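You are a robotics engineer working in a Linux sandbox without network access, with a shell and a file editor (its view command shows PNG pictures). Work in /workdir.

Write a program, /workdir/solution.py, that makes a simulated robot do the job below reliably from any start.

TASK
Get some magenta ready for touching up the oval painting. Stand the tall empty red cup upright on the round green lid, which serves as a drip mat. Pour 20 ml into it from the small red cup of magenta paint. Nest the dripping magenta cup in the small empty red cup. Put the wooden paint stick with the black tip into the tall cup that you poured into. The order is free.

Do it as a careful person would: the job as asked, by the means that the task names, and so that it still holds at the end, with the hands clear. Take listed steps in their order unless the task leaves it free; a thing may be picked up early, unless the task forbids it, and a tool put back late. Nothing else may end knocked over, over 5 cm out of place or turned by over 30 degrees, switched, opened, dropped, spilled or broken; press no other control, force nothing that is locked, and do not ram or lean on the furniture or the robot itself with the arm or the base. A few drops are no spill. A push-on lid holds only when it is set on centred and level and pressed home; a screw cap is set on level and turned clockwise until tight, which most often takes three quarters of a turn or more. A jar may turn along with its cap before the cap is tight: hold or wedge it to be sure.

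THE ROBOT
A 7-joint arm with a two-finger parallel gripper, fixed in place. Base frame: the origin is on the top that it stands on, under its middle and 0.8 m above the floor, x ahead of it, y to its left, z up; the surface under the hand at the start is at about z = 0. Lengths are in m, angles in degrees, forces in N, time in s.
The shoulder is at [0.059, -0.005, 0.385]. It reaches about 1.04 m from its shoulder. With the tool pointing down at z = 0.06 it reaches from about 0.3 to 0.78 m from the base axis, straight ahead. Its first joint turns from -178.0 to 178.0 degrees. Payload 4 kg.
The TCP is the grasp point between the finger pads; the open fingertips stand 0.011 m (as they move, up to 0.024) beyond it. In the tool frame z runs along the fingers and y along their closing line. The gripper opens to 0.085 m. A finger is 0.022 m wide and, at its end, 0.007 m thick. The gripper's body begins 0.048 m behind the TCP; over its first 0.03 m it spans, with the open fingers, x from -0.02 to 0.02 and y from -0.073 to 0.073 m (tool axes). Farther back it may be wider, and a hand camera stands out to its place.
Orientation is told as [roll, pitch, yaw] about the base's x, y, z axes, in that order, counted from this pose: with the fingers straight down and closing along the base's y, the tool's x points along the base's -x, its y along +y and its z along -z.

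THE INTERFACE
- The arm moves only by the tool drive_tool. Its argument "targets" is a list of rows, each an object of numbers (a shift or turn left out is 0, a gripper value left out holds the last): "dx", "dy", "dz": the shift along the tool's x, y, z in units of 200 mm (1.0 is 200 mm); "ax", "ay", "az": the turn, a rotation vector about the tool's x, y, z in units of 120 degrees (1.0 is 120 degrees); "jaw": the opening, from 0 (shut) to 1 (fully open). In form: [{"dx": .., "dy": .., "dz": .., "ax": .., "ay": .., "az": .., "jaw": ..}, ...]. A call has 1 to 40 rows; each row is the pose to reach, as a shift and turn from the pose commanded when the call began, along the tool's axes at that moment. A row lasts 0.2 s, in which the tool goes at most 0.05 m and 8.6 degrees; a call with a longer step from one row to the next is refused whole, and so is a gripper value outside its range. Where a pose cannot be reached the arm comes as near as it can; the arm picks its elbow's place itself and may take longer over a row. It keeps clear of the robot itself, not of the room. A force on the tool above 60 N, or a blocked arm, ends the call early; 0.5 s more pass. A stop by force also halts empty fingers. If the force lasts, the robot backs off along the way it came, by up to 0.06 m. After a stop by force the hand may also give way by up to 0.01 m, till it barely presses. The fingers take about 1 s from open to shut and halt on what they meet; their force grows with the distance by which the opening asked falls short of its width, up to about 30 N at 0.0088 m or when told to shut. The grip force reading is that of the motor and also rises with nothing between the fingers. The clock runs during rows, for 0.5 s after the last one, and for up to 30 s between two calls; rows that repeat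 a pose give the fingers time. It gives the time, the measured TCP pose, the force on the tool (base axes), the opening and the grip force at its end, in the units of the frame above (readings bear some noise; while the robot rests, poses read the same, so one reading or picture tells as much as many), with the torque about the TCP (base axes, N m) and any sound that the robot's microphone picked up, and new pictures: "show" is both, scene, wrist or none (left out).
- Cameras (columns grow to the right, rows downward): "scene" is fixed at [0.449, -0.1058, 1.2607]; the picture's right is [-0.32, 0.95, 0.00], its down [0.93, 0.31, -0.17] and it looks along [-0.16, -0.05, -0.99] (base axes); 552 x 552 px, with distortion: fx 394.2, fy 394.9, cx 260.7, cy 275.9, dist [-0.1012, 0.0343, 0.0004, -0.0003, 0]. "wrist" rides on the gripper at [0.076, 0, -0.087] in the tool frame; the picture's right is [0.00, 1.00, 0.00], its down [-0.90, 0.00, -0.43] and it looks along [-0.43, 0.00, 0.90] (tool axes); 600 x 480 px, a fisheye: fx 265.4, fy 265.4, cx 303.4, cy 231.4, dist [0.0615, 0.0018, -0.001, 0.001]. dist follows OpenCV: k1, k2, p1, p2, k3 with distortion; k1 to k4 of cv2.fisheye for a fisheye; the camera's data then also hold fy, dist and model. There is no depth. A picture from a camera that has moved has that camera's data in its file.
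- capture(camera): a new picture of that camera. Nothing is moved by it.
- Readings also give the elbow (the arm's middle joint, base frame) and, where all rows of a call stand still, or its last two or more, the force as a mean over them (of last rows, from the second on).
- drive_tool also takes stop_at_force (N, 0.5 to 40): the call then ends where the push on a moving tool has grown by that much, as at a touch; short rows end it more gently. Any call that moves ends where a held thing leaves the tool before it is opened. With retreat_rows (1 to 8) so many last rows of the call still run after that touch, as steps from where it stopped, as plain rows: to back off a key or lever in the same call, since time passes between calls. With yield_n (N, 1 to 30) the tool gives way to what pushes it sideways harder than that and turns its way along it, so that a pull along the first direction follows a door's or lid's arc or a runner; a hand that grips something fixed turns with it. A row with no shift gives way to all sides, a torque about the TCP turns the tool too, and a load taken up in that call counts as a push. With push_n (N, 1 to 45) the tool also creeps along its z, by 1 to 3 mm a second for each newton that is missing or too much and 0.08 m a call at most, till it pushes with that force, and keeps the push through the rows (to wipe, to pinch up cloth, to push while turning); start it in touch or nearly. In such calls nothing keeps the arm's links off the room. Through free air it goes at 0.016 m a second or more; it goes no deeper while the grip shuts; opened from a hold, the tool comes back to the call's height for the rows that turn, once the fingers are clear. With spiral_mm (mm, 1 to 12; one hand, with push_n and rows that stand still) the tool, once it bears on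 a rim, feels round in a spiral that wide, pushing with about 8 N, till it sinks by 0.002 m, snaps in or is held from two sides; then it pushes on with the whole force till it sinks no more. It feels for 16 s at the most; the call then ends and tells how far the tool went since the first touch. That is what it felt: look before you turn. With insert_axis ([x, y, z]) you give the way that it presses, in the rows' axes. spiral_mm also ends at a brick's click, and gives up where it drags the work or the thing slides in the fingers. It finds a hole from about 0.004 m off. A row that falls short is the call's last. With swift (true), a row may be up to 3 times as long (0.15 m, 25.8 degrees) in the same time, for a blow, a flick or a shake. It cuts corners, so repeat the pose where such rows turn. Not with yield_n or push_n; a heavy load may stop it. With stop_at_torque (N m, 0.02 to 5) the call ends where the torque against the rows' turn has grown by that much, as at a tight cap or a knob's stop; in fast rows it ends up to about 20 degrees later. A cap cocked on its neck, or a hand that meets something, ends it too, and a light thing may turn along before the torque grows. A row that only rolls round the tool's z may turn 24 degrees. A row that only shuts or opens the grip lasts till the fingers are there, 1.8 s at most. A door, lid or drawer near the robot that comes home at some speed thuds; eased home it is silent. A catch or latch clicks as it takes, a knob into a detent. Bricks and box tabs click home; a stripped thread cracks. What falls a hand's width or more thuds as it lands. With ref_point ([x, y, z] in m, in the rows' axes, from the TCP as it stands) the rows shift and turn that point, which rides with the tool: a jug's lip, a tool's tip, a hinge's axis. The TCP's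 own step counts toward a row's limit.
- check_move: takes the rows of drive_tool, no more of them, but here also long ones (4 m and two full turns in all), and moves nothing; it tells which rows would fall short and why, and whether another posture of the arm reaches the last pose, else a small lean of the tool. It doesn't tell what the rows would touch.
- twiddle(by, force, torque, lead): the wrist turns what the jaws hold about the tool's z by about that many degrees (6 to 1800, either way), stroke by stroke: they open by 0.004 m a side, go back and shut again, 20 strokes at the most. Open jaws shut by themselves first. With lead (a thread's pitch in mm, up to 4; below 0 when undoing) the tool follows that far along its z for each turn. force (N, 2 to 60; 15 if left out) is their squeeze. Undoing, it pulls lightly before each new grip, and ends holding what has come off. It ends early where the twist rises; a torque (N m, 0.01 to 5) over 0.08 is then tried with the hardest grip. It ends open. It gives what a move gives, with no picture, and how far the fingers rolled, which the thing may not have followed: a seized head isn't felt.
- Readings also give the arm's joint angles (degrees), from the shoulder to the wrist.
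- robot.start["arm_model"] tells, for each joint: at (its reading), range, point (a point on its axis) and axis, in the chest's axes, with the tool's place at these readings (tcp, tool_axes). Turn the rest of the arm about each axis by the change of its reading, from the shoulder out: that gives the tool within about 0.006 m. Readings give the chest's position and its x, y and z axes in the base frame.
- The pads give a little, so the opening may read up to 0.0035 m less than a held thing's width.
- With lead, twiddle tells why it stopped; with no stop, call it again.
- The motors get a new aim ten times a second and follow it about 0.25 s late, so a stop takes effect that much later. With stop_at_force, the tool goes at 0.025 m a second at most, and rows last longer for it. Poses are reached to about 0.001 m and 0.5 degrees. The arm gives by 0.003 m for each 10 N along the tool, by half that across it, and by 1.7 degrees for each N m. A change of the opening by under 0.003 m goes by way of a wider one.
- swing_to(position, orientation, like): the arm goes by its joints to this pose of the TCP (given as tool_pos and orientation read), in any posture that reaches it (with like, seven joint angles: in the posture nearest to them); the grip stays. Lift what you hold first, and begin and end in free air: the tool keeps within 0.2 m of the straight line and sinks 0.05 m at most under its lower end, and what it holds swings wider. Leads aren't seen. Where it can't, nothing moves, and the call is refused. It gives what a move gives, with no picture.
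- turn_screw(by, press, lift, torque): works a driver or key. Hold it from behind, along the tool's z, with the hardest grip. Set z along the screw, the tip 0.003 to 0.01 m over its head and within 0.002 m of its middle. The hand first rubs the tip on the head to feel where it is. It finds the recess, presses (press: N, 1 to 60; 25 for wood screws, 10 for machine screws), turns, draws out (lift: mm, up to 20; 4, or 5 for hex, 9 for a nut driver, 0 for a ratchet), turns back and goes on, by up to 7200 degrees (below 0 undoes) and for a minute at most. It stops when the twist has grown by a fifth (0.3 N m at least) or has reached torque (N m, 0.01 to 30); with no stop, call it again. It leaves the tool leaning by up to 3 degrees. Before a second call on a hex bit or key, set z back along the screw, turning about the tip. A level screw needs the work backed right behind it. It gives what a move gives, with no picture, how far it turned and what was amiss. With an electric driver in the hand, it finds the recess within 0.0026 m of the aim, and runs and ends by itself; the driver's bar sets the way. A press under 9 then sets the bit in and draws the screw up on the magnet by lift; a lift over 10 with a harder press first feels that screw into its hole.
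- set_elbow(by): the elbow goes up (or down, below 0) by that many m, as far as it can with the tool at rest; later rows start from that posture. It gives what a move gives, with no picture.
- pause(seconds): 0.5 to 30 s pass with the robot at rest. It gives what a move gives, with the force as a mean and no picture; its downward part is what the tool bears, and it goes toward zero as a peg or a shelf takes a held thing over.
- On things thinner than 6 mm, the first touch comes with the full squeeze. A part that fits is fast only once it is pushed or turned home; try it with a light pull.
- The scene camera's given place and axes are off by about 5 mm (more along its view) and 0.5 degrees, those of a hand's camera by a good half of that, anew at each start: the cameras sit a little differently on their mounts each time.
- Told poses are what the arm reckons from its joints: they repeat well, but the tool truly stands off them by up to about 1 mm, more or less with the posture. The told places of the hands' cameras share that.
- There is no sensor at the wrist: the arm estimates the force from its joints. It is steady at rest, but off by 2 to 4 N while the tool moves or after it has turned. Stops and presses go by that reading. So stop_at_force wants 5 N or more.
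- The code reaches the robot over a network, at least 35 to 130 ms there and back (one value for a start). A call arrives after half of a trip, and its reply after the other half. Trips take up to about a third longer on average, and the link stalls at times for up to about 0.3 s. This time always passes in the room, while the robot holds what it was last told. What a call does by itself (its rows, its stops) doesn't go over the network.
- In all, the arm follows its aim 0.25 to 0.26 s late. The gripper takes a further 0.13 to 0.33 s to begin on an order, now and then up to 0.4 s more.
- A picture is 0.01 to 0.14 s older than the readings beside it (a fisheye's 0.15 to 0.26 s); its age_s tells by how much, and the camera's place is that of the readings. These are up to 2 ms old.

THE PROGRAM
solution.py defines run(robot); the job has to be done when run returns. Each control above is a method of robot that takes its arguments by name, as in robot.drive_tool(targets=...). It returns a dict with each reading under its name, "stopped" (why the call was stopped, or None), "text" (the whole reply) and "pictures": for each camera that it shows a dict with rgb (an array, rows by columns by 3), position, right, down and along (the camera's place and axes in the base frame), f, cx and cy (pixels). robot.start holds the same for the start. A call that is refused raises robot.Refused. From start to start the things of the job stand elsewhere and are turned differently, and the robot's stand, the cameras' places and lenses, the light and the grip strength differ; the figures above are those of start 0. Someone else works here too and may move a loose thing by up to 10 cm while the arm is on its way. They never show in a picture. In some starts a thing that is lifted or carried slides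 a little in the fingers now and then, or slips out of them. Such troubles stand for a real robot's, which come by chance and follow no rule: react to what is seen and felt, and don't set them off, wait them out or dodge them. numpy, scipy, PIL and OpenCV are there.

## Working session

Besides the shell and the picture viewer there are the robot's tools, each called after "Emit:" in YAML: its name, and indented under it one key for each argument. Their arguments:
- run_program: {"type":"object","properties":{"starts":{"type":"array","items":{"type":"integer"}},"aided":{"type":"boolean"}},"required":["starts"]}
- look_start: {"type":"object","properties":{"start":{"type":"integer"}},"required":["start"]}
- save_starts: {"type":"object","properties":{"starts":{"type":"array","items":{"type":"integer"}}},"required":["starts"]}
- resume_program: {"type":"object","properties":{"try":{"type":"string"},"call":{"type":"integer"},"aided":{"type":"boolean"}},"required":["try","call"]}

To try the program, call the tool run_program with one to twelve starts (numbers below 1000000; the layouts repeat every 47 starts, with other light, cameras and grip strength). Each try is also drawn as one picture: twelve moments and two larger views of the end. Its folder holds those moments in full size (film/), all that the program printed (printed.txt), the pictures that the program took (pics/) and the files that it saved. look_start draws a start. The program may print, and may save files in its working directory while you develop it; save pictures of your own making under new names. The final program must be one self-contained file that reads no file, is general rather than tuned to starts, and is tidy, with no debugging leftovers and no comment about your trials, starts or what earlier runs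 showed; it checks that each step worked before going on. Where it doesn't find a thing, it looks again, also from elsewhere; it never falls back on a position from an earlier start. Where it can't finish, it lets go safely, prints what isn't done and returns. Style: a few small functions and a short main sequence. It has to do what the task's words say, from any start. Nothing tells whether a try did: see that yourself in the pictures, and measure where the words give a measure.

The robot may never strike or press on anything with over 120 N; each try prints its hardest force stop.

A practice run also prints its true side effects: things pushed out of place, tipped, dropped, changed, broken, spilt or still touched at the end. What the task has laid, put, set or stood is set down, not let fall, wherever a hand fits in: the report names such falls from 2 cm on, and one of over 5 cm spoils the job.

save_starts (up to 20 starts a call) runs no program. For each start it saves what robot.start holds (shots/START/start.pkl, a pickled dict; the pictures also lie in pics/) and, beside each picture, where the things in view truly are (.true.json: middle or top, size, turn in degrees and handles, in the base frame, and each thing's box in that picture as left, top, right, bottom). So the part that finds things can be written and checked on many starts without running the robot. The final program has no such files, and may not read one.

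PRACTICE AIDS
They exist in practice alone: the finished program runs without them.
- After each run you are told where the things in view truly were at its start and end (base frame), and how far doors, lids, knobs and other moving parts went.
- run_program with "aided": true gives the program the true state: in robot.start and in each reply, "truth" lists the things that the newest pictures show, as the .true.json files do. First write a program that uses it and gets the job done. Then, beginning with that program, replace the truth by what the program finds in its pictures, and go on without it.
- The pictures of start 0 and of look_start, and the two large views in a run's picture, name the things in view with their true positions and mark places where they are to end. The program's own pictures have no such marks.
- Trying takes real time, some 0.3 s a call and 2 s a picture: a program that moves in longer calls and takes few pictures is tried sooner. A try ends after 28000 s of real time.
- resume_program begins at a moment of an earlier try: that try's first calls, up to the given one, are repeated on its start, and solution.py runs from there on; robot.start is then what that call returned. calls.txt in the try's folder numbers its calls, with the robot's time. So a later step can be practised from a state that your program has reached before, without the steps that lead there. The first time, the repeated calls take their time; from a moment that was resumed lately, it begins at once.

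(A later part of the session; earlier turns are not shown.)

```bash
cd /workdir && cat src/f_bench.py src/g_skills.py
```

```text
# ---------------------------------------------------------------- looking and planning

# The way to the work and the way out are tool poses; grip is the tool's pose in the frame of the thing handled.
Move = namedtuple("Move", "anchor grip way_in way_out dislike", defaults=[0.0])
HEADINGS = np.arange(0, 360, 10)
FOUND = 0.45
WORK_ROOM, TRAVEL_ROOM = 0.03, 0.045
TARGET_ML, TOLERANCE_ML = 20.0, 3.5
POURING_ANGLE, ML_PER_DEGREE = 60.5, 0.85  # tipped this far, the small cup keeps 15 of its 35 ml


def from_shoulder(angle, radius, z, side=0.0):
    return shift(*SHOULDER[:2]) @ yaw(angle) @ shift(radius, side, z)


def middle(thing, pose):
    return place(pose @ shift((STICK_TIP + STICK_END) / 2 if thing is STICK else 0))


def load_of(thing, grip):
    """The held thing as points in the tool frame."""
    return apply(inv(grip), np.unique(np.r_[thing.body, thing.body - [0, 0, thing.sag]], axis=0))


class Bench:
    """What the robot knows of the table, of the thing in its hand and of how far the job has come."""

    def __init__(self, arm):
        self.arm = arm
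        self.paper, self.mount = PAPER_RGB, np.eye(4)
        self.clutter = None
        self.poses = {}
        self.held = self.grip = self.way_back = self.pattern = self.view_past_load = None
        self.used_grips = []
        self.poured, self.pouring_angle = 0.0, POURING_ANGLE
        self.stick_is_in = False

    def shoot(self):
        return self.arm.robot.capture(camera="wrist")["pictures"]["wrist"], self.arm.pose, self.arm.gap

    def develop(self, shot):
        view = View(*shot, self.paper, self.mount)
        self.paper = view.paper
        if self.clutter:
            self.clutter.carve(view)
        return view

    def look(self):
        return self.develop(self.shoot())

    def visit(self, poses, count):
        """Pictures from the first poses that the arm can reach, keeping above all clutter."""
        shots = []
        for pose in poses:
            path = arc(self.arm.pose, within_reach(pose), 0.3)
            if len(shots) < count and self.arm.can_follow(path):
                self.arm.follow(path)
                shots.append(self.shoot())
        return shots

    def sweep(self, offset=0):
        """Pictures of the whole table."""
        angles = np.array([-80, -40, 0, 40, 80]) + offset
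        near = from_shoulder(angles, 0.32, 0.36) @ yaw([-30, 50, -50, 50, -10]) @ lean(0)
        far = from_shoulder(angles[::-1], 0.5, 0.36) @ lean(30)
        return self.visit([*near, *far], 10)

    def inspect(self, target, count):
        """Views of a place on the table from above, the hand being empty."""
        offset = target - SHOULDER
        radius = norm(offset[:2])
        attitude = lean(np.interp(radius, [0.35, 0.7, 0.9], [5, 25, 45]))
        stations = [(-0.13, 0.12), (-0.13, -0.12), (-0.06, 0), (0.03, -0.1), (0.03, 0.1), (0.1, 0)]
        poses = [from_shoulder(bearing(offset), radius + out, 0.29, side) @ attitude for out, side in stations]
        return [self.develop(shot) for shot in self.visit(poses, count)]

    def survey(self):
        """Calibrates the camera, maps the clutter and finds the painting and the things of the job."""
        shots = self.sweep()
        self.mount = mount_error([self.develop(shot) for shot in shots])
        views = [self.develop(shot) for shot in shots]
        self.clutter = Clutter(views)
        for thing in (PAINTING, TALL, PAINT, SPARE, LID, STICK):
            self.search_table(thing, views)

    def search(self, thing, views, spots, least_score, more_signs=()):
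        """Notes where the thing is, if it shows at one of the spots; says whether it does."""
        painting = None if thing is PAINTING else self.poses.get(PAINTING)
        if thing is SPARE and TALL in self.poses:
            spots = spots[norm((spots - place(self.poses[TALL]))[:, :2], axis=1) > TALL.radius + 0.01]
        pose, score = search(views, thing, spots, painting, more_signs)
        if score > least_score:
            self.poses[thing] = pose
        return score > least_score

    def search_table(self, thing, views):
        spots = table_grid(0.025 if thing is PAINTING else 0.008).reshape(-1, 3)
        return self.search(thing, views, spots[self.clutter.on_table(spots)], FOUND / 2, thing.flank)

    def search_near(self, thing, views):
        """Looks for the thing as far from its last place as someone may have moved it."""
        spots = np.mgrid[-0.15:0.15:0.006, -0.15:0.15:0.006, 0:1].reshape(3, -1).T
        return self.search(thing, views, place(self.poses[thing]) + spots[norm(spots, axis=1) < 0.15], FOUND)

    def locate(self, thing, count=2):
        """Finds the thing afresh: near its last place, else anywhere on the table."""
        for offset in (15, -15, None):
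            if thing in self.poses and self.search_near(thing, self.inspect(middle(thing, self.poses[thing]), count)):
                if self.arm.is_wound():
                    self.arm.unwind()
                return self.poses[thing]
            if offset:
                self.search_table(thing, [self.develop(shot) for shot in self.sweep(offset)])
        raise Trouble(f"the {thing.name} is not to be seen")

    def confirm(self, thing, views):
        """Refines the thing's pose from close views; says whether it is still where it was."""
        spread = [0.003, 0.003, 0, 0, 0, 1.5 * (thing is STICK)]
        pose, score = refine(views, thing.outline, self.poses[thing], spread, self.poses.get(PAINTING))
        still = score > FOUND and norm(place(pose) - place(self.poses[thing])) < 0.012
        if still:
            self.poses[thing] = pose
        return still

    def held_pose(self):
        return self.arm.pose @ inv(self.grip)

    def share_in_sight(self, thing, hand):
        """How much of the thing's rim the camera would see, past the held thing, with the hand at this pose."""
        view = self.view_past_load
        rim = apply(view.hand @ inv(hand) @ self.poses[thing], ring(thing.radius, thing.height))
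        return np.mean(view.classes_at(rim) & SEEN > 0)

    def stands_on(self, thing, base, tolerance):
        if thing is self.held or thing not in self.poses or base not in self.poses:
            return False
        return norm((place(self.poses[thing]) - place(self.poses[base]))[:2]) < tolerance

    def room(self, *ignored):
        """All obstacles but the held thing and the ignored ones."""
        clutter = self.clutter
        clutter.erase(over_stand)
        points = [stand_points()]
        for thing, pose in self.poses.items():
            if thing is self.held:
                continue
            body = apply(pose, thing.body)
            footprint = spatial.cKDTree(body[:, :2])
            clutter.erase(lambda cells: footprint.query(cells[:, :2], distance_upper_bound=0.014)[0] < 1)
            if thing not in ignored and thing is not LID:
                points.append(body)
        return Room(np.concatenate(points + [clutter.surface()]))

    def travel(self, room, goal, then=()):
        """Goes to the goal by the lowest clear way, if the arm can do that and then go on; says whether it can."""
        arm = self.arm
        for height in np.arange(0.1, 0.42, 0.04):
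            over = swing(arm.pose, goal, height)
            gap = room.hand_gaps(over, arm.gap, TRAVEL_ROOM).min()
            if self.held:
                gap = min(gap, room.load_gap(over, load_of(self.held, self.grip), TRAVEL_ROOM))
            if gap > TRAVEL_ROOM - 0.001:
                break
        way = arc(arm.pose, goal, height)
        if not arm.can_follow([*way, *then]):
            return False
        arm.follow(way, 0.55 if self.held else 1.0)
        return True

    def approach(self, ranking):
        """Brings the hand to the start of the best move that the arm can make, and returns that move."""
        room = self.room()
        for _, move in ranking[:25]:
            if self.travel(room, move.way_in[0], [*move.way_in[1:], *move.way_out]):
                self.used_grips += [] if move.grip is None else [move.grip]
                return move
        raise Stuck("the hand has no clear way there")


def cost(room, thing, move, taking=False):
    """Near 0 for a move with ample room, infinite for one that cannot be made."""
    path = np.array([*move.way_in, *move.way_out])
    effort = strain(path)
    if effort > 1:
        return np.inf
    overhead = within_reach(shift(z=0.12) @ path[0])
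    gaps = room.hand_gaps([overhead, *path], thing.open_gap, WORK_ROOM)
    if move.grip is not None:
        carried = [move.way_in[-1], *move.way_out] if taking else move.way_in
        gaps = np.r_[gaps, room.load_gap(carried, apply(inv(move.grip), thing.body), WORK_ROOM)]
    if gaps.min() < -0.006:
        return np.inf
    crowding = (1 - gaps / WORK_ROOM) ** 2
    return move.dislike + crowding.max() + 3 * crowding.mean() + 1500 * max(0.003 - gaps.min(), 0) + 0.6 * effort ** 3


def ranked(room, thing, moves, taking=False):
    costs = [cost(room, thing, move, taking) for move in moves]
    return [(costs[index], moves[index]) for index in np.argsort(costs) if np.isfinite(costs[index])]


# ---------------------------------------------------------------- moves

# A held thing goes along path, in the target's frame; from aside metres away the camera sees the target beside it.
Job = namedtuple("Job", "thing target path aside spins")
NESTED_HEIGHT = 0.026
CUP_FLOOR, FLOOR_RADIUS, WALL_SLOPE = 0.0015, 0.0252, 0.115  # inside the tall cup


def upright(pose):
    return shift(*place(pose))


def backed(pose, distance=0.07):
    return pose @ shift(z=-distance)


def way_from_painting(bench, thing, wanted):
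    """The shortest shift that takes a round thing's middle the wanted distance from the painting's edge."""
    if PAINTING not in bench.poses or thing is STICK:
        return np.zeros(3)
    spot, painting = place(bench.poses[thing]), bench.poses[PAINTING]
    offsets = (spot - apply(painting, painting_outline(0, 0, 720))) * [1, 1, 0]
    nearest = offsets[norm(offsets, axis=1).argmin()]
    side = -1 if over_painting(spot, painting) else 1
    return side * nearest / norm(nearest) * max(wanted - side * norm(nearest), 0)


def fingertip(tilt):
    """The leaning hand with the lowest corner of its nearly shut fingertips at the origin."""
    return lean(tilt) @ shift(0.011 * np.sign(tilt), 0, -0.0235)


def cradle_grips():
    """The thin tall cup is not squeezed: the pads close round its narrow part, and it hangs between their edges."""
    return [(shift(-0.0035, 0, 0.051) @ lean(tilt) @ shift(-0.011, 0, -0.005), abs(tilt - 42) / 200)
            for tilt in (35, 42, 50, 57)]


def rim_grips(*tilts):
    """Grips on a small cup; with the camera right above its rim, a slip would be hard to see."""
    return [(shift(z=PAINT.height + 0.001) @ lean(tilt), abs(tilt) / 200 + 0.5 * (tilt > 10)) for tilt in tilts]


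def stick_grips():
    """The flatter the fingertips lie, the longer the piece of the stick's thin edge that they hold."""
    return [(shift(-0.11) @ yaw(turn) @ fingertip(tilt), abs(tilt) / 40 + 0.15 * (tilt * (90 - turn) < 0) + turn / 900)
            for turn in (0, 180) for tilt in (-20, -12, 12, 20)]


def taking_moves(bench, thing, grip):
    aside = way_from_painting(bench, thing, thing.radius + 0.012)
    lifts = [shift(z=0.004), shift(*aside[:2], 0.004), shift(*aside[:2], 0.075)]
    moves = []
    for anchor in [np.eye(4)] if thing is STICK else yaw(HEADINGS):
        grasp = bench.poses[thing] @ anchor @ grip
        moves.append(Move(anchor, grip, [backed(grasp), grasp], [lift @ grasp for lift in lifts]))
    return moves


def setting_path(height):
    return shift(z=height + np.array([0.075, 0.035, 0]))


def pouring_path(last):
    """The magenta cup tipping up to this angle, its lip over the tall cup's middle and its foot just above the rim."""
    angles = np.linspace(0, last, 9)
    lip = shift(0.008, 0, TALL.height + 0.012 + PAINT.height * np.cos(np.radians(angles + 9)))
    return lip @ pitch(angles) @ shift(-PAINT.radius, 0, -PAINT.height)


def leaning_stick(x, z, slant):
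    return shift(x, 0, z) @ pitch(90 - slant) @ shift(-STICK_TIP)


def dipping_path():
    """The stick going in steeply and then leaning toward the rim."""
    return np.array([leaning_stick(0.004, TALL.height + 0.04, 12), leaning_stick(0.008, 0.015, 12),
                     leaning_stick(0.012, CUP_FLOOR + 0.004, 24)])


STAND = Job(TALL, LID, setting_path(LID.height), 0.16, [0])
POUR = Job(PAINT, TALL, pouring_path(66), 0.06, [0, 180])
NEST = Job(PAINT, SPARE, setting_path(NESTED_HEIGHT), 0.07, [0])
DIP = Job(STICK, TALL, dipping_path(), 0.09, [0])


def job_ranking(bench, room, job, grip):
    moves = []
    for spun in yaw(job.spins) @ grip:
        for anchor in yaw(HEADINGS):
            work = bench.poses[job.target] @ anchor @ job.path @ spun
            moves.append(Move(anchor, spun, work, [work[0] if job is POUR else backed(work[-1])]))
    return ranked(room, job.thing, moves)


def with_lookouts(bench, job, move):
    """The move, begun from each of the places where the held thing does not hide the target."""
    start = move.way_in[0]
    facing = yaw(heading(start))
    attitudes = facing @ lean([25, -20]) if job is DIP else [shift(*-place(start)) @ start]
    over = shift(*place(bench.poses[job.target])[:2], place(start)[2]) @ facing
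    for side in (180, 115, 245):
        for spot in place(over @ yaw(side) @ shift(job.aside * np.array([1, 1.3, 1.45]), 0, [0.01, 0.01, 0.08])):
            for lookout in shift(*spot) @ attitudes:
                hidden = 1 - bench.share_in_sight(job.target, lookout)
                if hidden < 0.45:
                    yield move._replace(way_in=[lookout, *move.way_in], dislike=0.15 * (side != 180) + 2 * hidden ** 2)


# ---------------------------------------------------------------- skills

def sight(bench, thing, view):
    """Sees that the thing is still about where it was; returns the motion that brings a plan up to date."""
    before = bench.poses[thing]
    if not bench.confirm(thing, [view]):
        raise Trouble(f"the {thing.name} is no longer where it was")
    return bench.poses[thing] @ inv(before)


def close_in(bench, thing, ranking, to_touch):
    """Brings the hand in by the best move, looking on the way; returns the move, fitted to where the thing is.

    With to_touch, the hand goes on until the fingertips press lightly on what lies there.
    """
    arm = bench.arm
    move = bench.approach(ranking)
    change = sight(bench, thing, bench.look())
    arm.follow([change @ backed(move.way_in[-1], 0.04)], 0.5)
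    change = sight(bench, thing, bench.look()) @ change
    goal = change @ move.way_in[-1]
    if arm.follow([backed(goal, 0.035), shift(z=0.005 * to_touch) @ goal], 0.12, stop_at_force=10):
        raise Trouble("the hand met something on its way in")
    if to_touch:
        if not arm.follow([shift(z=-0.005) @ goal], 0.025, stop_at_force=5):
            raise Trouble("the fingertips found nothing to touch")
        arm.follow([shift(z=-0.001) @ arm.pose])
    return move._replace(way_out=change @ np.array(move.way_out))


def grasp(bench, thing, grips, jobs):
    """Takes hold of the thing with the grip that best suits both the taking and the jobs; returns the way out."""
    arm, room = bench.arm, bench.room(thing)
    rooms = [bench.room(thing, job.target) for job in jobs]
    ranking = []
    for grip, dislike in grips:
        dislike += 0.2 * sum(np.allclose(grip, used) for used in bench.used_grips)
        options = ranked(room, thing, taking_moves(bench, thing, grip), taking=True)
        for job, job_room in zip(jobs, rooms) if options else []:
            dislike += min((price for price, _ in job_ranking(bench, job_room, job, grip)), default=np.inf)
        ranking += [(price + dislike, move) for price, move in options if np.isfinite(dislike)]
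    arm.set_gap(thing.open_gap)
    move = close_in(bench, thing, sorted(ranking, key=lambda option: option[0]), to_touch=thing is STICK)
    arm.set_gap(thing.hold_gap)
    bench.held, bench.grip = thing, inv(bench.poses[thing] @ move.anchor) @ arm.pose
    bench.way_back = move.way_out[::-1] @ inv(bench.grip)
    feel_hold(bench)
    return move.way_out


def take(bench, thing, grips, jobs):
    way_out = grasp(bench, thing, grips, jobs)
    if thing.marks is not None:
        note_pattern(bench, bench.look())
    bench.arm.follow(way_out, 0.25)
    view = bench.look()
    check_hold(bench, view)
    if thing is PAINT:
        note_pattern(bench, view)  # on the table the painting may have hidden a part of it


def note_pattern(bench, view):
    bench.pattern = pattern(view, bench.held, bench.held_pose()[None])[0]


def feel_hold(bench):
    """A squeezed thing keeps the fingers a little wider than they were told."""
    thing = bench.held
    if not thing.sag and not 0.0008 < bench.arm.gap - thing.hold_gap < 0.009:
        raise Lost(f"the fingers do not hold the {thing.name}")


def check_hold(bench, view):
    """Sees that the thing is in the fingers and notes how it sits there; says whether it has stayed put."""
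    feel_hold(bench)
    thing, before = bench.held, bench.held_pose()
    if thing is TALL:
        _, score = refine([view], thing.outline[:1], before, [0.004, 0.001, 0.008, 0, 0, 0])
        if score < 0.7:
            raise Lost("the tall cup is not in the fingers")
    else:
        grip, score = track(view, thing, bench.pattern, bench.grip)
        if score > FOUND:
            bench.grip = grip
        elif thing is PAINT:
            raise Stuck("the magenta cup sits askew in the fingers")
    view.hide(apply(bench.arm.pose, load_of(thing, bench.grip)))
    bench.view_past_load = view
    slip = inv(before) @ bench.held_pose()
    return norm(place(slip)) < 0.006 and norm(turn_of(slip)) < 5


def release(bench, pose):
    """Lets go of the held thing, which then stands at the pose, and backs away."""
    thing = bench.held
    bench.arm.set_gap(thing.open_gap)
    bench.poses[thing], bench.held = pose, None
    bench.arm.follow([backed(bench.arm.pose)], 0.3)


def put_back(bench):
    """Sets the held thing down where it was taken from."""
    above, low, _ = bench.way_back @ bench.grip
    if not bench.travel(bench.room(), above, [low]):
        raise Trouble(f"the {bench.held.name} cannot be put back")
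    bench.arm.follow([shift(z=-0.004) @ low], 0.1, stop_at_force=5)
    release(bench, bench.poses[bench.held])


def bring(bench, job):
    """Carries the held thing to where the job's target is in view.

    Returns a function that turns a path of the thing in the target's frame into tool poses.
    """
    for _ in range(4):
        room, grip = bench.room(job.target), bench.grip
        best = job_ranking(bench, room, job, grip)[:12]
        move = bench.approach(ranked(room, job.thing, [way for _, move in best for way in with_lookouts(bench, job, move)]))
        view = bench.look()
        steady = check_hold(bench, view)
        if not bench.confirm(job.target, [view]):
            if not bench.search_near(job.target, [view]):
                break
        elif steady:
            return lambda path: bench.poses[job.target] @ move.anchor @ path @ move.grip @ inv(grip) @ bench.grip
    raise Stuck(f"the {job.target.name} is not to be seen")


def slide(bench, thing, spot, travel):
    """Presses the fingertips on a spot of a flat thing (in its frame) and draws it over the table."""
    arm = bench.arm
    touches = (upright(bench.poses[thing] @ shift(*spot, thing.height)) @ yaw(HEADINGS)[:, None]
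               @ np.array([fingertip(tilt) for tilt in (-15, 15, 30, 45)])).reshape(-1, 4, 4)
    moves = [Move(None, None, [backed(touch), touch], shift(*travel) @ [touch, backed(touch)]) for touch in touches]
    arm.set_gap(0.0)
    close_in(bench, thing, ranked(bench.room(thing), thing, moves), to_touch=True)
    arm.follow([shift(*travel) @ arm.pose], 0.08)
    arm.follow([backed(arm.pose)], 0.3)
    arm.set_gap(MAX_GAP)
    bench.poses[thing] = shift(*travel) @ bench.poses[thing]


def watch_pour(bench):
    """A view in which the magenta cup has stayed put in the fingers and the tall cup in its place."""
    view = bench.look()
    if not check_hold(bench, view):
        raise Trouble("the magenta cup slid in the fingers")
    sight(bench, TALL, view)
    return view


def tip(bench, path):
    """Tips the magenta cup until no more runs out, lets it drip off over the tall cup and comes back."""
    arm, lookout = bench.arm, bench.arm.pose
    arm.follow(path[:1], 0.4)
    watch_pour(bench)
    arm.follow(path[1:5], 0.4)
    arm.follow(path[5:], 0.2)
    arm.pause(8)
    arm.follow(path[:2:-1], 0.4)
    arm.pause(3)
    arm.follow([*path[2::-1], lookout], 0.4)


def paint_volume(view, cup):
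    """Millilitres in the tall cup at this pose, from how much wider than its floor the paint looks."""
    if agreement([view], [Patch(ring(0.014, 0.01, 24), MAGENTA | RED, True, 1)], cup[None])[0] < 0.35:
        return 0.0
    camera = place(view.pose)
    height = camera[2] - place(cup)[2]
    points = apply(cup, ring(np.arange(0.022, 0.032, 0.00005), CUP_FLOOR, 120))
    brightening = ndimage.gaussian_filter1d(view.colours_at(points)[..., 1], 6, axis=0, order=1)
    edge = points[brightening.argmax(axis=0), np.arange(120)]
    at_mouth = points[100] + (camera - points[100]) * TALL.height / height
    edge = edge[norm((at_mouth - place(cup))[:, :2], axis=1) < TALL.radius - 0.003, :2]
    circle = optimize.least_squares(lambda fit: (norm(edge - fit[:2], axis=1) - fit[2]) / 0.0003,
                                    [*place(cup)[:2], 0.027], loss="cauchy", x_scale=0.001).x
    depth = (circle[2] - FLOOR_RADIUS) / (WALL_SLOPE + circle[2] / height)
    return 1e6 * np.pi * (FLOOR_RADIUS + WALL_SLOPE * depth / 2) ** 2 * depth


def stick_shows(views, cup):
    """Whether a stick leans in the tall cup at this pose."""
    poses = (cup @ yaw(HEADINGS))[:, None] @ np.array([leaning_stick(0.017, CUP_FLOOR, slant) for slant in (22, 28, 34)])
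    return agreement(views, STICK.outline[:1], poses.reshape(-1, 4, 4)).max() > 0.55
```

```bash
cd /workdir && cat src/h_job.py; cat dbg.py; cat ed.py; cat sm.sh lg.sh build.sh
```

```text
# ---------------------------------------------------------------- the job

def clear_lid(bench):
    """Draws the lid out from under the painting far enough for the tall cup to stand on its middle."""
    for _ in range(3):
        bench.locate(LID)
        travel = way_from_painting(bench, LID, TALL.radius + 0.01)
        if norm(travel) < 0.006:
            return
        slide(bench, LID, 0.018 * travel[:2] / norm(travel), travel)
    raise Trouble("the lid stays under the painting")


def find_tall_cup(bench):
    """Looks at the tall cup from two sides and returns the views."""
    views = bench.inspect(place(bench.poses[TALL]), 2)
    if not bench.search_near(TALL, views):
        raise Trouble("the tall cup is not to be seen")
    return views


def find_lid_under_cup(bench, views):
    for view in views:
        view.hide(apply(bench.poses[TALL], TALL.body))
    if not bench.confirm(LID, views) and not bench.search_near(LID, views):
        del bench.poses[LID]
    if not bench.stands_on(TALL, LID, LID.radius):
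        bench.poses[TALL][2, 3] = 0


def stand_tall_cup(bench):
    if bench.held is not TALL:
        if not bench.stands_on(TALL, LID, LID.radius):
            clear_lid(bench)
        bench.locate(TALL, 3)
        take(bench, TALL, cradle_grips(), [STAND])
    path = bring(bench, STAND)(STAND.path)
    bench.arm.follow(path[:2], 0.4)
    bench.arm.follow(path[2:], 0.1, stop_at_force=8)
    release(bench, bench.poses[LID] @ STAND.path[-1])
    find_lid_under_cup(bench, find_tall_cup(bench))


def clear_spare(bench):
    """Sets the small empty cup just clear of the painting if it stands under it."""
    bench.locate(SPARE)
    travel = way_from_painting(bench, SPARE, SPARE.radius + 0.012)
    if norm(travel) > 0.006:
        way_out = grasp(bench, SPARE, rim_grips(-40, -30, -20, 10, 20, 30, 40, 50), [])
        bench.arm.follow([*way_out[:2], shift(z=-0.004) @ way_out[1]], 0.1)
        release(bench, shift(*travel) @ bench.poses[SPARE])


def take_paint(bench, jobs):
    if bench.held is not PAINT:
        clear_spare(bench)
        bench.locate(PAINT)
        take(bench, PAINT, rim_grips(-20, -10, 0, 10, 20), jobs)


def pour_paint(bench):
    """Tipping to the same angle again pours no more, so a pour during which the cup slid is simply repeated."""
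    take_paint(bench, [POUR, NEST])
    tip(bench, bring(bench, POUR)(pouring_path(bench.pouring_angle)))
    bench.poured = paint_volume(watch_pour(bench), bench.poses[TALL])
    if bench.poured < TARGET_ML - TOLERANCE_ML:
        bench.pouring_angle += min(TARGET_ML - bench.poured, 6) / ML_PER_DEGREE


def nest_cups(bench):
    take_paint(bench, [NEST])
    path = bring(bench, NEST)(NEST.path)
    bench.arm.follow(path[:2], 0.3)
    touched = bench.arm.follow([shift(z=-0.008) @ path[2]], 0.06, stop_at_force=5)
    if not touched or place(bench.arm.pose)[2] > place(path[2])[2] + 0.017:
        raise Trouble("the magenta cup does not sink into the empty one")
    release(bench, bench.poses[SPARE] @ NEST.path[-1])
    if not bench.confirm(PAINT, [bench.look()]):
        del bench.poses[PAINT]


def draw_stick_out(bench):
    """Draws the stick over free table to a place where the hand gets at it better."""
    room, pose = bench.room(STICK), bench.poses[STICK]

    def price(travel):
        swept = apply(shift(*np.linspace(0.3 * travel, travel, 8).T) @ pose, STICK.body)
        grasps = shift(*travel) @ pose @ [grip for grip, _ in stick_grips()]
        taking = min(5, *(cost(room, STICK, Move(None, None, [backed(grasp), grasp], [])) for grasp in grasps))
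        return taking + norm(place(grasps[0]) - SHOULDER) + 1000 * (0.025 - room.around(swept, 0.025).min())

    slide(bench, STICK, (-0.07, 0), min(ring(0.11, 0, 12), key=price))


def add_stick(bench):
    if bench.held is not STICK:
        bench.locate(STICK)
        try:
            take(bench, STICK, stick_grips(), [DIP])
        except Stuck:
            return draw_stick_out(bench)
    try:
        path = bring(bench, DIP)(DIP.path)
        bench.arm.follow(path[:1], 0.6)
        bench.arm.follow(path[1:], 0.3)
    except Lost as trouble:
        print(f"add_stick: {trouble}")
    release(bench, shift(*place(bench.held_pose())[:2]))
    views = find_tall_cup(bench)
    bench.stick_is_in = stick_shows(views, bench.poses[TALL])
    find_lid_under_cup(bench, views)


def steps_left(bench):
    """The steps still to do, those with the held thing first."""
    steps = [(stand_tall_cup, TALL, bench.stands_on(TALL, LID, 0.012)),
             (pour_paint, PAINT, bench.poured >= TARGET_ML - TOLERANCE_ML),
             (nest_cups, PAINT, bench.stands_on(PAINT, SPARE, 0.008)),
             (add_stick, STICK, bench.stick_is_in)]
    return [step for step, thing, done in sorted(steps, key=lambda step: step[1] is not bench.held) if not done]


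def recover(bench, trouble):
    """Gets the hand clear, and empty unless the step can go on with what it holds."""
    arm = bench.arm
    try:
        if bench.held and isinstance(trouble, Lost):
            release(bench, bench.poses[bench.held])
        elif bench.held and isinstance(trouble, Stuck):
            put_back(bench)
        elif place(arm.pose)[2] < 0.15:
            arm.follow([shift(z=0.06) @ arm.pose if bench.held else backed(arm.pose)], 0.3)
        if not bench.held:
            arm.follow([within_reach(shift(z=max(0.3 - place(arm.pose)[2], 0.01)) @ arm.pose)], 0.7)
    except Trouble as further:
        print(f"While getting clear: {further}")
    if not bench.held:
        arm.set_gap(MAX_GAP)
        arm.unwind()


def run(robot):
    bench = Bench(Arm(robot))
    bench.arm.unwind()
    bench.survey()
    tries = []
    while (steps := steps_left(bench)) and tries.count(steps[0]) < 5:
        tries.append(steps[0])
        try:
            steps[0](bench)
        except Trouble as trouble:
            print(f"{steps[0].__name__}: {trouble}")
            recover(bench, trouble)
    if steps:
        recover(bench, Stuck())
        print("Not done:", ", ".join(step.__name__ for step in steps))


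# ======================= development wrapper (not part of the final program)
import pickle, time, traceback
np.set_printoptions(precision=3, suppress=True, linewidth=200)
NAMES = {TALL: 'mixing cup', SPARE: 'spare paint cup', PAINT: 'cup of magenta paint', LID: 'tub lid', STICK: 'paint stick', PAINTING: 'oval painting'}
LOG, SHOTS, TRUTH, STATE = [], [], {}, {}
def log(*a):
    LOG.append('%6.1f ' % STATE['t'] + ' '.join(str(x) for x in a))
class Spy:
    def __init__(s, robot): s.r = robot; s.start = robot.start; s.Refused = robot.Refused; s.n = 0; s.see(robot.start)
    def see(s, r):
        STATE['t'] = r.get('t') or STATE.get('t', 0)
        for t in r.get('truth') or []:
            o = TRUTH.get(t['name'])
            b = STATE.get('bench')
            if o and t['name'] not in ('yoghurt pot','jar lid','wet coaster','stir stick') and norm(np.subtract(o['centre'], t['centre'])) > .004 and not (b and b.held and NAMES[b.held] == t['name']): log('MOVED', t['name'], o['centre'], '->', t['centre'], 'tilt', t.get('tilt'))
            TRUTH[t['name']] = t
        for l in r['text'].split('\n'):
            if 'heard' in l or ('out of reach' in l): log('TEXT', l[:150])
    def __getattr__(s, name):
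        def call(**kw):
            r = getattr(s.r, name)(**kw); s.see(r)
            if name == 'check_move' and 'fall short' in r['text']: log('  check:', r['text'][:170].replace('\n', ' '))
            if r.get('stopped'): log('  stop:', r['stopped'][:70], r['tool_pos'])
            return r
        return call
def off(thing, pose):
    t = TRUTH.get(NAMES[thing])
    if pose is None or t is None: return '-'
    c = middle(thing, pose) if thing is STICK else place(pose @ shift(z=thing.height / 2))
    return np.round(1e3 * (c - t['centre']), 1)[:2 if thing is PAINTING else 3], t.get('tilt')
def wrapfn(owner, name, after):
    get = (lambda: owner[name]) if isinstance(owner, dict) else (lambda: getattr(owner, name))
    f = get()
    def g(*a, **k):
        t = time.time()
        try: r = f(*a, **k)
        except Trouble as e:
            log(name, 'TROUBLE', e); raise
        after(r, *a, dt=time.time() - t, **k); return r
    g.__name__ = name
    owner.__setitem__(name, g) if isinstance(owner, dict) else setattr(owner, name, g)
def a_shoot(r, b, dt):
    STATE['bench'] = b
    SHOTS.append(dict(r[0], pose=r[1], gap=r[2], tag='', t=STATE['t'], truth=dict(TRUTH), held=b.held and b.held.name, grip=b.grip, mount=b.mount, poses={t.name: p.copy() for t, p in b.poses.items()}))
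wrapfn(Bench, 'shoot', a_shoot)
wrapfn(globals(), 'search', lambda r, v, th, *a, dt: log('search', th.name, 'pic', len(SHOTS) - 1, '%.2f' % r[1], off(th, r[0])))
wrapfn(Bench, 'survey', lambda r, b, dt: log('mount', place(b.mount) * 1e3, turn_of(b.mount), 'real %.0fs' % dt))
def a_confirm(r, b, th, v, dt):
    log('confirm', th.name, 'pic', len(SHOTS) - 1, r, '%.2f' % agreement(v, th.outline, b.poses[th][None], b.poses.get(PAINTING))[0], off(th, b.poses[th]))
wrapfn(Bench, 'confirm', a_confirm)
def a_approach(r, b, ranking, dt):
    k = [m is r for _, m in ranking].index(True); p = r.way_in[-1]
    log('approach #%d/%d cost %.2f' % (k, len(ranking), ranking[k][0]), 'swivel %.0f tilt %.0f' % (swivel(p), np.degrees(np.arctan2(p[2, 0], -p[2, 2]))), 'q', np.round(b.arm.reply['joint angles']).astype(int), 'spin' if r.grip is not None and r.grip[1, 1] > .5 else '')
wrapfn(Bench, 'approach', a_approach)
def a_hold(r, b, v, dt):
    log('hold', b.held.name, 'pic', len(SHOTS) - 1, 'gap', b.arm.gap, STATE.pop('track', ''), 'err', off(b.held, b.held_pose()), 'nom %.0f' % np.degrees(np.arccos(min(b.held_pose()[2, 2], 1))), '' if r else 'SLID')
def a_track(r, v, th, known, grip, dt):
    ch = inv(grip) @ r[0]; STATE['track'] = 'track %.2f %s %s' % (r[1], np.round(place(ch) * 1e3, 1), np.round(turn_of(ch), 1))
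    if r[1] < .55: log(STATE['track'])
G = globals()
wrapfn(G, 'check_hold', a_hold)
wrapfn(G, 'track', a_track)
wrapfn(G, 'grasp', lambda r, b, th, *a, dt: log('took', th.name, b.arm.gap, b.arm.reply['gripper_force'], 'real %.0fs' % dt))
wrapfn(G, 'slide', lambda r, b, th, spot, travel, dt: log('slid', th.name, travel))
wrapfn(G, 'release', lambda r, b, p, dt: log('released'))
wrapfn(G, 'paint_volume', lambda r, *a, dt: log('volume pic', len(SHOTS) - 1, r))
wrapfn(G, 'stick_shows', lambda r, *a, dt: log('stick shows', r))
wrapfn(Arm, 'unwind', lambda r, a, dt: log('unwind'))
_pause = Arm.pause
def pause(a, seconds):
    _pause(a, seconds)
    if seconds > 5:
        STATE['bench'].shoot(); log('tipped', TRUTH['cup of magenta paint']['tilt'])
Arm.pause = pause
_run = run
def run(robot):
    t = time.time()
    try: _run(Spy(robot))
    except Exception: print(traceback.format_exc()[-900:]); log(traceback.format_exc())
    finally:
        log('real %.0fs' % (time.time() - t))
        open('log.txt', 'w').write('\n'.join(LOG) + '\n')
        pickle.dump((SHOTS, TRUTH), open('pics.pkl', 'wb'))
def sub(f,a,b):
    f='/workdir/src/'+[x for x in __import__('os').listdir('/workdir/src') if x.startswith(f)][0]
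    s=open(f).read(); assert s.count(a)==1,(f,a,s.count(a)); open(f,'w').write(s.replace(a,b))
def between(f,a,b,new):
    f='/workdir/src/'+[x for x in __import__('os').listdir('/workdir/src') if x.startswith(f)][0]
    s=open(f).read(); i=s.index(a); j=s.index(b,i+1) if b else len(s); open(f,'w').write(s[:i]+new+s[j:])
#!/bin/sh
# sm.sh run: one line per start
for d in /workdir/runs/$1_start*; do echo "${d##*start}: $(grep -E 'tipped|volume|TROUBLE|SLID|slid|shows|real [0-9]+s$' $d/log.txt | grep -v -E 'took|mount' | sed -E 's/^ *[0-9.]+ //; s/volume pic [0-9]+ ([0-9]+\.[0-9]).*/vol \1/; s/hold (.{5}).*SLID/\1-SLID/; s/.*TROUBLE (.{38}).*/!\1/' | tr '\n' ';')"; done
#!/bin/sh
# lg.sh run start [n]
grep -v -E 'MOVED (yoghurt|jar lid|wet coaster|stir stick)' /workdir/runs/$1_start$2/log.txt | sed 's/array//g; s/  */ /g' | cut -c1-170 | head -${3:-60}
#!/bin/sh
# build.sh [extra files]: solution.py = src/*.py + extras
cd /workdir && cat src/*.py "$@" > solution.py && python3 -c "import solution"
```

```bash
cd /workdir && ./sm.sh 049; grep -h 'hold magenta' runs/049_start*/log.txt | sed 's/array//g; s/  */ /g' | cut -c1-150 | head -70; grep -h 'hold paint' runs/049_start*/log.txt | sed 's/array//g; s/  */ /g' | cut -c1-150 | head -40
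```

```text
1: tipped 61;vol 17.3;paint-SLID;stick shows True;real 772s;
11: tipped 61;vol 19.1;approach TROUBLE the hand has no clear way there;grasp TROUBLE the hand has no clear way there;slid paint stick [-0.11  0.    0.  ];stick shows True;real 851s;
12: tipped 60;vol 18.4;stick shows True;real 779s;
17: !the tall cup is no longer where it was;tipped 62;vol 20.7;paint-SLID;stick shows True;real 806s;
18: !the tall cup is no longer where it was;!the magenta cup sits askew in the fing;tipped 59;vol 16.3;tipped 64;vol 21.1;stick shows True;real 1117s;
2: tipped 61;vol 17.5;stick shows True;real 780s;
38: !the tall cup is no longer where it was;tipped 60;vol 17.1;stick shows True;real 843s;
4: tipped 60;vol 16.7;approach TROUBLE the hand has no clear way there;grasp TROUBLE the hand has no clear way there;slid paint stick [-0.095  0.055  0.   ];stick shows True;real 888s;
41: tipped 61;vol 19.5;approach TROUBLE the hand has no clear way there;grasp TROUBLE the hand has no clear way there;!the paint stick is no longer where it ;approach TROUBLE the hand has no clear way there;grasp TROUBLE the hand has no clear way there;slid paint stick [-0.055  0.095  0.   ];stick shows True;real 849s;
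5: tipped 60;vol 17.7;stick shows True;real 764s;
6: tipped 61;vol 20.5;stick shows True;real 762s;
7: slid green lid [ 0.002 -0.007  0.   ];tipped 60;vol 17.9;approach TROUBLE the hand has no clear way there;grasp TROUBLE the hand has no clear way there;approach TROUBLE the hand has no clear way there;slide TROUBLE the hand has no clear way there;approach TROUBLE the hand has no clear way there;grasp TROUBLE the hand has no clear way there;!the paint stick is no longer where it ;approach TROUBLE the hand has no clear way there;grasp TROUBLE the hand has no clear way there;approach TROUBLE the hand has no clear way there;slide TROUBLE the hand has no clear way there;approach TROUBLE the hand has no clear way there;grasp TROUBLE the hand has no clear way there;approach TROUBLE the hand has no clear way there;slide TROUBLE the hand has no clear way there;approach TROUBLE the hand has no clear way there;grasp TROUBLE the hand has no clear way there;approach TROUBLE the hand has no clear way there;slide TROUBLE the hand has no clear way there;real 932s;
 179.9 hold magenta cup pic 30 gap 0.0451 track 0.97 [ 0. -0. -0.1] [-0. -0.1 0. ] err (([ 2.1, -0.3, -0.4]), 1) nom 0 
 194.6 hold magenta cup pic 31 gap 0.0451 track 0.82 [ 0.6 -0.2 -0.2] [-0.2 0. -0.1] err (([-0.7, -0.9, -0.1]), 0) nom 0 
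 199.2 hold magenta cup pic 32 gap 0.0449 track 0.83 [-0.1 0.5 0.1] [-0.1 0.1 -0.2] err (([-1.2, -1.7, -0.6]), 1) nom 0 
 232.2 hold magenta cup pic 34 gap 0.0449 track 0.84 [ 0.4 -0.4 -0.1] [-0.1 0. -0. ] err (([-0.3, -1.5, -0.5]), 0) nom 0 
 244.2 hold magenta cup pic 35 gap 0.0449 track 0.83 [-0.7 0.2 -0. ] [ 0.4 0.2 -0.3] err (([ 1.1, -0.9, -0.4]), 1) nom 0 
 178.8 hold magenta cup pic 28 gap 0.0444 track 0.97 [ 0.1 -0.2 -0.1] [ 0.1 -0. 0.1] err (([ 0.3, 0.3, -0.6]), 0) nom 0 
 192.8 hold magenta cup pic 29 gap 0.0444 track 0.91 [-0.2 -0.1 0.2] [-0. -0.1 -0. ] err (([0.8, 0.5, 0. ]), 0) nom 0 
 196.6 hold magenta cup pic 30 gap 0.0444 track 0.92 [ 0. 0.3 -0.2] [-0.1 0. 0. ] err (([ 1. , 0.3, -0.7]), 0) nom 0 
 228.1 hold magenta cup pic 32 gap 0.0444 track 0.90 [ 0.2 0.3 -0.1] [ 0.1 -0. 0. ] err (([0.6, 0.7, 0.2]), 0) nom 0 
 239.2 hold magenta cup pic 33 gap 0.0444 track 0.77 [ 0.6 -0.2 -0. ] [-0.4 -0.3 0. ] err (([-0. , -0.2, -0.6]), 0) nom 1 
 178.7 hold magenta cup pic 28 gap 0.0444 track 0.95 [ 0.1 -0.3 -0.7] [-0. 0. 0.] err (([ 0.3, -0. , -1. ]), 0) nom 0 
 190.1 hold magenta cup pic 29 gap 0.0444 track 0.79 [ 1.1 -0.8 -0. ] [ 0.2 -0.2 0.1] err (([-0.6, 0.5, -0.8]), 0) nom 0 
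 194.9 hold magenta cup pic 30 gap 0.0444 track 0.82 [-0.6 0. 0.1] [-0.1 -0.1 -0. ] err (([-1. , 0.6, -0.3]), 0) nom 0 
 226.9 hold magenta cup pic 32 gap 0.0444 track 0.77 [ 0.1 0. -0.1] [ 0.2 -0.2 -0. ] err (([-0.4, 0.3, -0.3]), 0) nom 0 
 237.5 hold magenta cup pic 33 gap 0.0444 track 0.85 [-0.2 0.8 0.2] [-0. 0.2 0.1] err (([ 0. , 0.4, -0.1]), 1) nom 1 
 195.9 hold magenta cup pic 34 gap 0.0451 track 0.90 [ 0.3 -0.1 0. ] [-0.1 0.2 -0.1] err (([ 0.5, -0.6, 0.2]), 0) nom 1 
 205.6 hold magenta cup pic 35 gap 0.0444 track 0.68 [-0.3 0. -1. ] [-0.1 1.2 0.8] err (([ 0.4, -0.4, -0.4]), 0) nom 1 
 209.6 hold magenta cup pic 36 gap 0.0444 track 0.71 [ 0.2 -0. 0.5] [0.1 0.4 0.2] err (([ 0.4, 0.2, -0.8]), 1) nom 1 
 240.4 hold magenta cup pic 38 gap 0.0444 track 0.75 [-0. 0.3 -0.5] [-0. 0. -0.2] err (([ 0.2, -0.1, -0.4]), 0) nom 2 
 249.9 hold magenta cup pic 39 gap 0.0444 track 0.73 [ 0.6 -0.4 -0.1] [-0.1 -0. 0.2] err (([ 0.3, 1. , -1.3]), 1) nom 0 
 215.8 hold magenta cup pic 34 gap 0.0447 track 0.89 [ 0.1 -0.1 -0.1] [-0.3 -0.2 -0.1] err (([-0.4, -0.9, -0.2]), 1) nom 1 
 285.8 hold magenta cup pic 43 gap 0.0447 track 0.77 [ 0.5 -0.4 -0.6] [-0.1 0.2 -0.3] err (([-0.2, 0.1, -0.4]), 0) nom 1 
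 296.4 hold magenta cup pic 44 gap 0.0447 track 0.71 [0.4 0.4 0.1] [ 0.2 0.6 -0.2] err (([-1.7, 0.9, -0.7]), 1) nom 1 
 300.4 hold magenta cup pic 45 gap 0.0447 track 0.72 [0.1 0.3 0.1] [ 0.2 -0.1 0.2] err (([-1.4, 0.9, -0.5]), 1) nom 0 
 331.8 hold magenta cup pic 47 gap 0.0447 track 0.70 [ 0.1 -0. -0.5] [0.1 0.2 0. ] err (([-1.8, 0.1, -1.2]), 1) nom 1 
 338.9 hold magenta cup pic 48 gap 0.0447 track 0.74 [ 0.1 -0. 0.3] [ 0.3 0.1 -0.3] err (([-1.8, 0.6, -0.3]), 1) nom 0 
 344.2 hold magenta cup pic 49 gap 0.0447 track 0.72 [-0.3 -0.6 0.3] [-0. -0.1 0.2] err (([-1.9, 0.3, -0.5]), 1) nom 0 
 378.0 hold magenta cup pic 51 gap 0.0444 track 0.73 [ 0.3 0.4 -0.1] [ 0.2 -0.1 0.3] err (([-2.4, 0.3, -0.5]), 2) nom 1 
 388.6 hold magenta cup pic 52 gap 0.0444 track 0.69 [ 0.2 0.3 -0.6] [-0.3 -0.4 0.7] err (([-1.9, -0.3, -1.3]), 1) nom 0 
 170.8 hold magenta cup pic 28 gap 0.0456 track 0.94 [ 0.1 -0.2 -0. ] [-0.1 -0.1 0. ] err (([ 0.3, -1.6, -0.2]), 1) nom 1 
 181.7 hold magenta cup pic 29 gap 0.0456 track 0.82 [ 0.3 0.3 -0. ] [-0.1 -0.3 0.2] err (([ 0.1, -0.2, -0.2]), 0) nom 0 
 186.0 hold magenta cup pic 30 gap 0.0456 track 0.82 [-0. -0.1 0.1] [-0.1 0. 0.1] err (([ 0.2, -0.3, 0.2]), 0) nom 0 
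 216.9 hold magenta cup pic 32 gap 0.0456 track 0.83 [-0.1 0. -0. ] [-0.1 -0.1 -0.1] err (([-0.2, -0.4, -0.3]), 0) nom 0 
 226.2 hold magenta cup pic 33 gap 0.0456 track 0.90 [-0.1 -0.1 -0.1] [0.1 0.4 0. ] err (([ 0.8, -0.4, 0. ]), 0) nom 0 
 285.2 hold magenta cup pic 46 gap 0.0445 track 0.95 [0.3 0. 0.2] [ 0.1 0.1 -0.1] err (([-0.9, 0.2, -0.3]), 0) nom 0 
 294.5 hold magenta cup pic 47 gap 0.0445 track 0.92 [-0.4 -0.4 -0.1] [-0.1 0. 0. ] err (([-0.4, 0.3, 0.2]), 0) nom 0 
 299.7 hold magenta cup pic 48 gap 0.0445 track 0.93 [-0.2 0. 0.1] [-0. -0. -0.] err (([ 0.3, 0.1, -0.5]), 0) nom 0 
 332.2 hold magenta cup pic 50 gap 0.0435 track 0.77 [ 0.5 0.6 -0.9] [0.1 0.6 0.1] err (([-0.8, 0.7, -0.6]), 0) nom 0 
 342.2 hold magenta cup pic 51 gap 0.0435 track 0.65 [ 0.4 -0.9 0.1] [-0.2 -0. 0.1] err (([-1.9, 1.7, -0.9]), 1) nom 0 
 170.0 hold magenta cup pic 28 gap 0.0452 track 0.81 [-0.1 -0.4 -0.1] [ 0.5 0.3 -0.5] err (([-0.2, -0.1, 0. ]), 1) nom 1 
 180.5 hold magenta cup pic 29 gap 0.0452 track 0.79 [0.3 0.2 0. ] [-0.1 0.2 0.1] err (([-0.5, 0.5, -0. ]), 1) nom 0 
 185.0 hold magenta cup pic 30 gap 0.0452 track 0.77 [ 0.2 0.4 -0.2] [-0.1 0.3 0.1] err (([-1.2, 0.2, -0.4]), 1) nom 0 
 216.4 hold magenta cup pic 32 gap 0.0452 track 0.78 [-0.4 -0.2 -0. ] [ 0.1 0.2 -0.3] err (([-1.2, 0.4, -0.4]), 1) nom 1 
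 224.5 hold magenta cup pic 33 gap 0.0452 track 0.80 [-0.1 -0. 0.1] [-0.1 -0.1 0.1] err (([-1.1, 0.2, -0.2]), 1) nom 0 
 182.5 hold magenta cup pic 28 gap 0.0442 track 0.97 [-0.1 -0.1 -0.3] [-0.1 0. -0. ] err (([ 1. , 0.9, -0.2]), 0) nom 1 
 199.7 hold magenta cup pic 29 gap 0.0442 track 0.86 [-0.5 -0.4 0.1] [-0.1 -0.2 0.1] err (([-1.6, -0.8, 0.2]), 1) nom 0 
 203.8 hold magenta cup pic 30 gap 0.0442 track 0.86 [-0. -0. -0.] [-0.1 -0. 0.2] err (([-1.4, -0.9, 0.2]), 0) nom 0 
 234.9 hold magenta cup pic 32 gap 0.0442 track 0.86 [-0.1 -0.3 0.4] [-0. 0. -0.2] err (([-1.7, -0.3, 0.4]), 1) nom 0 
 248.9 hold magenta cup pic 33 gap 0.0435 track 0.82 [-0.4 0.4 -0.7] [-1.8 1.2 0.6] err (([ 0.8, -0.5, -1. ]), 3) nom 3 
 178.7 hold magenta cup pic 28 gap 0.0437 track 0.97 [ 0.3 0. -0.1] [ 0. -0. -0.1] err (([ 0. , -0. , -0.8]), 1) nom 0 
 194.1 hold magenta cup pic 29 gap 0.0437 track 0.79 [-0.5 0.8 0.1] [-0.1 -0.1 0.1] err (([ 0.4, -0.9, -0.7]), 0) nom 0 
 198.0 hold magenta cup pic 30 gap 0.0437 track 0.83 [-0. -0.1 0.2] [ 0. -0. -0.] err (([ 0.2, -0.4, -0.5]), 0) nom 0 
 229.8 hold magenta cup pic 32 gap 0.0437 track 0.80 [ 0.5 0.2 -0.4] [-0. 0.1 -0.1] err (([ 0.6, -0.2, -1.2]), 0) nom 0 
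 244.4 hold magenta cup pic 33 gap 0.0437 track 0.91 [ 0.1 -0.7 0. ] [0. 0. 0.] err (([-0.3, 0.7, -0.8]), 0) nom 0 
 163.7 hold magenta cup pic 28 gap 0.0449 track 0.94 [-0. 0.1 0. ] [ 0. 0.1 -0.1] err (([ 1.1, -0.8, 0.3]), 1) nom 1 
 177.9 hold magenta cup pic 29 gap 0.0449 track 0.82 [-0.3 0.2 0.2] [-0.3 -0.2 -0.1] err (([ 1.2, -1.2, -0. ]), 0) nom 0 
 182.2 hold magenta cup pic 30 gap 0.0449 track 0.81 [0.4 0. 0.2] [-0.1 0. 0.1] err (([ 0.3, -0.6, -0.3]), 0) nom 0 
 213.9 hold magenta cup pic 32 gap 0.0449 track 0.80 [-0.2 0.1 0.1] [-0.2 -0.1 0. ] err (([ 1. , -0.3, 0.3]), 1) nom 1 
 221.9 hold magenta cup pic 33 gap 0.0449 track 0.82 [ 0.2 0.1 -0.2] [ 0.2 -0.2 -0.1] err (([ 1.2, -0.3, 0.1]), 1) nom 0 
 194.7 hold magenta cup pic 32 gap 0.0448 track 0.90 [ 0.3 -0.3 -0.2] [ 0.1 0.3 -0.7] err (([-0.4, -0.3, -0.9]), 0) nom 0 
 207.0 hold magenta cup pic 33 gap 0.0448 track 0.73 [ 0.1 0.1 -0.7] [ 0.1 -0.1 0.1] err (([ 0.1, 0.4, -0.8]), 0) nom 0 
 210.3 hold magenta cup pic 34 gap 0.0448 track 0.76 [0.2 0.2 0.1] [0.3 0. 0.1] err (([-0.7, 1.2, -0.8]), 0) nom 1 
 241.2 hold magenta cup pic 36 gap 0.0448 track 0.81 [ 0.4 -0.2 0. ] [-0. -0.1 -0.1] err (([-0.6, 1.5, -1.2]), 1) nom 1 
 252.2 hold magenta cup pic 37 gap 0.0444 track 0.84 [-0.4 0.3 -0.7] [ 0. 0.6 -0.1] err (([-1.1, -0.1, -1. ]), 0) nom 1 
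 290.1 hold paint stick pic 42 gap 0.018 track 0.95 [ 0.1 -0.2 -0.2] [-1.8 -0.2 -0.7] err (([-1.2, -1.4, -1. ]), 1) nom 2 
 297.4 hold paint stick pic 43 gap 0.018 track 0.67 [-0.6 0.8 -3.6] [ 1.2 2.6 -0.5] err (([-2.5, -0.9, -2.1]), 35) nom 34 SLID
 311.5 hold paint stick pic 44 gap 0.0185 track 0.67 [-1.4 0.5 -2. ] [2.9 1.4 1.8] err (([ 1.8, 1.2, -5.2]), 35) nom 36 
 337.9 hold paint stick pic 44 gap 0.0184 track 0.99 [-0.1 -0.2 -0.1] [-1.4 -0.4 0.6] err (([ 0.4, -0.5, -0.7]), 1) nom 2 
 349.3 hold paint stick pic 45 gap 0.0184 track 0.93 [-0.2 -0.4 -0.6] [ 0.3 -0.1 -0.3] err (([-0.7, 0.8, -1. ]), 0) nom 1 
 284.1 hold paint stick pic 40 gap 0.0183 track 0.92 [-0.1 1.7 2. ] [ 1.6 0.7 -0.5] err (([0.9, 1.5, 0.1]), 1) nom 1 
 292.5 hold paint stick pic 41 gap 0.018 track 0.48 [-2.2 -1.5 -2.7] [-3.3 1.3 -0.6] err (([1.4, 1.8, 1.7]), 32) nom 33 
 294.2 hold paint stick pic 46 gap 0.0185 track 0.92 [-1. 0.4 2.1] [ 0.2 1.3 -0. ] err (([-0.8, 1. , -0.1]), 1) nom 2 
 308.1 hold paint stick pic 47 gap 0.018 track 0.66 [ 0.8 -1.7 -0.6] [1.9 4.2 0.7] err (([1.4, 0.9, 4.4]), 40) nom 38 SLID
 322.1 hold paint stick pic 48 gap 0.018 track 0.66 [-1.7 -1.4 -1.6] [-2.8 0.8 -0.1] err (([-1.2, -1.2, 2.3]), 40) nom 39 
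 436.8 hold paint stick pic 59 gap 0.0183 track 0.98 [ 1.2 -0.4 -2.2] [-0.3 0.6 -0.3] err (([-2.4, -1.7, -2.7]), 1) nom 1 
 448.4 hold paint stick pic 60 gap 0.0183 track 0.95 [ 0.5 -0.1 -2.8] [ 0.5 0.5 -0.1] err (([-1.2, 0.6, -5.6]), 37) nom 36 
 268.7 hold paint stick pic 40 gap 0.0184 track 0.99 [-0.6 -0.4 -1.4] [-0.3 0.9 -0.3] err (([ 1.3, -1.9, -1.4]), 1) nom 2 
 278.1 hold paint stick pic 41 gap 0.0184 track 0.94 [3.1 1.9 0.1] [-3.2 -0.8 1.5] err (([-1.5, -0.9, -2.4]), 13) nom 13 
 386.9 hold paint stick pic 58 gap 0.0179 track 0.95 [-0.8 0.9 1.5] [ 0.4 -0.2 0.5] err (([-0.2, -1. , -0.1]), 0) nom 0 
 394.8 hold paint stick pic 59 gap 0.0184 track 0.92 [-0.1 0. 0.1] [ 0. -0.1 0.1] err (([-2. , -1.5, 1.5]), 37) nom 37 
 314.2 hold paint stick pic 44 gap 0.0179 track 0.94 [-1.3 0.5 -0.2] [ 0.4 1.5 -0. ] err (([-0. , 0.9, -1.8]), 0) nom 2 
 323.8 hold paint stick pic 45 gap 0.0179 track 0.61 [ 0.9 -1. 2.1] [ 1.8 -0.3 1.7] err (([-1.3, -1.9, 1.8]), 32) nom 34 
 365.2 hold paint stick pic 48 gap 0.0182 track 0.29 [1.4 2.5 1.6] [ 1.8 -0.8 -0.2] err (([-0.9, 0.6, -0.3]), 0) nom 0 
 377.4 hold paint stick pic 49 gap 0.0182 track 0.23 [-0.3 -0.5 -3.2] [ 0.4 -3.9 0.4] err (([-2.2, 0.4, 6. ]), 13) nom 5 
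 290.0 hold paint stick pic 40 gap 0.0181 track 0.93 [-1.9 0.6 0.6] [-1. -0.1 0.7] err (([ 1.1, -2.4, -0.1]), 0) nom 1 
 299.5 hold paint stick pic 41 gap 0.0181 track 0.92 [ 0.3 -0.4 0.5] [ 1.2 -0. -0.6] err (([ 2.8, -0.4, 1.8]), 37) nom 37 
 267.8 hold paint stick pic 40 gap 0.018 track 0.98 [ 0.5 -0.3 -0.8] [ 1.8 -1.4 0.1] err (([ 1. , 0.9, -0.7]), 0) nom 2 
 274.0 hold paint stick pic 41 gap 0.018 track 0.95 [-1.3 1.7 -1.1] [-0.6 0.8 -0.7] err (([ 0.3, -0.3, -2.4]), 7) nom 7 
```

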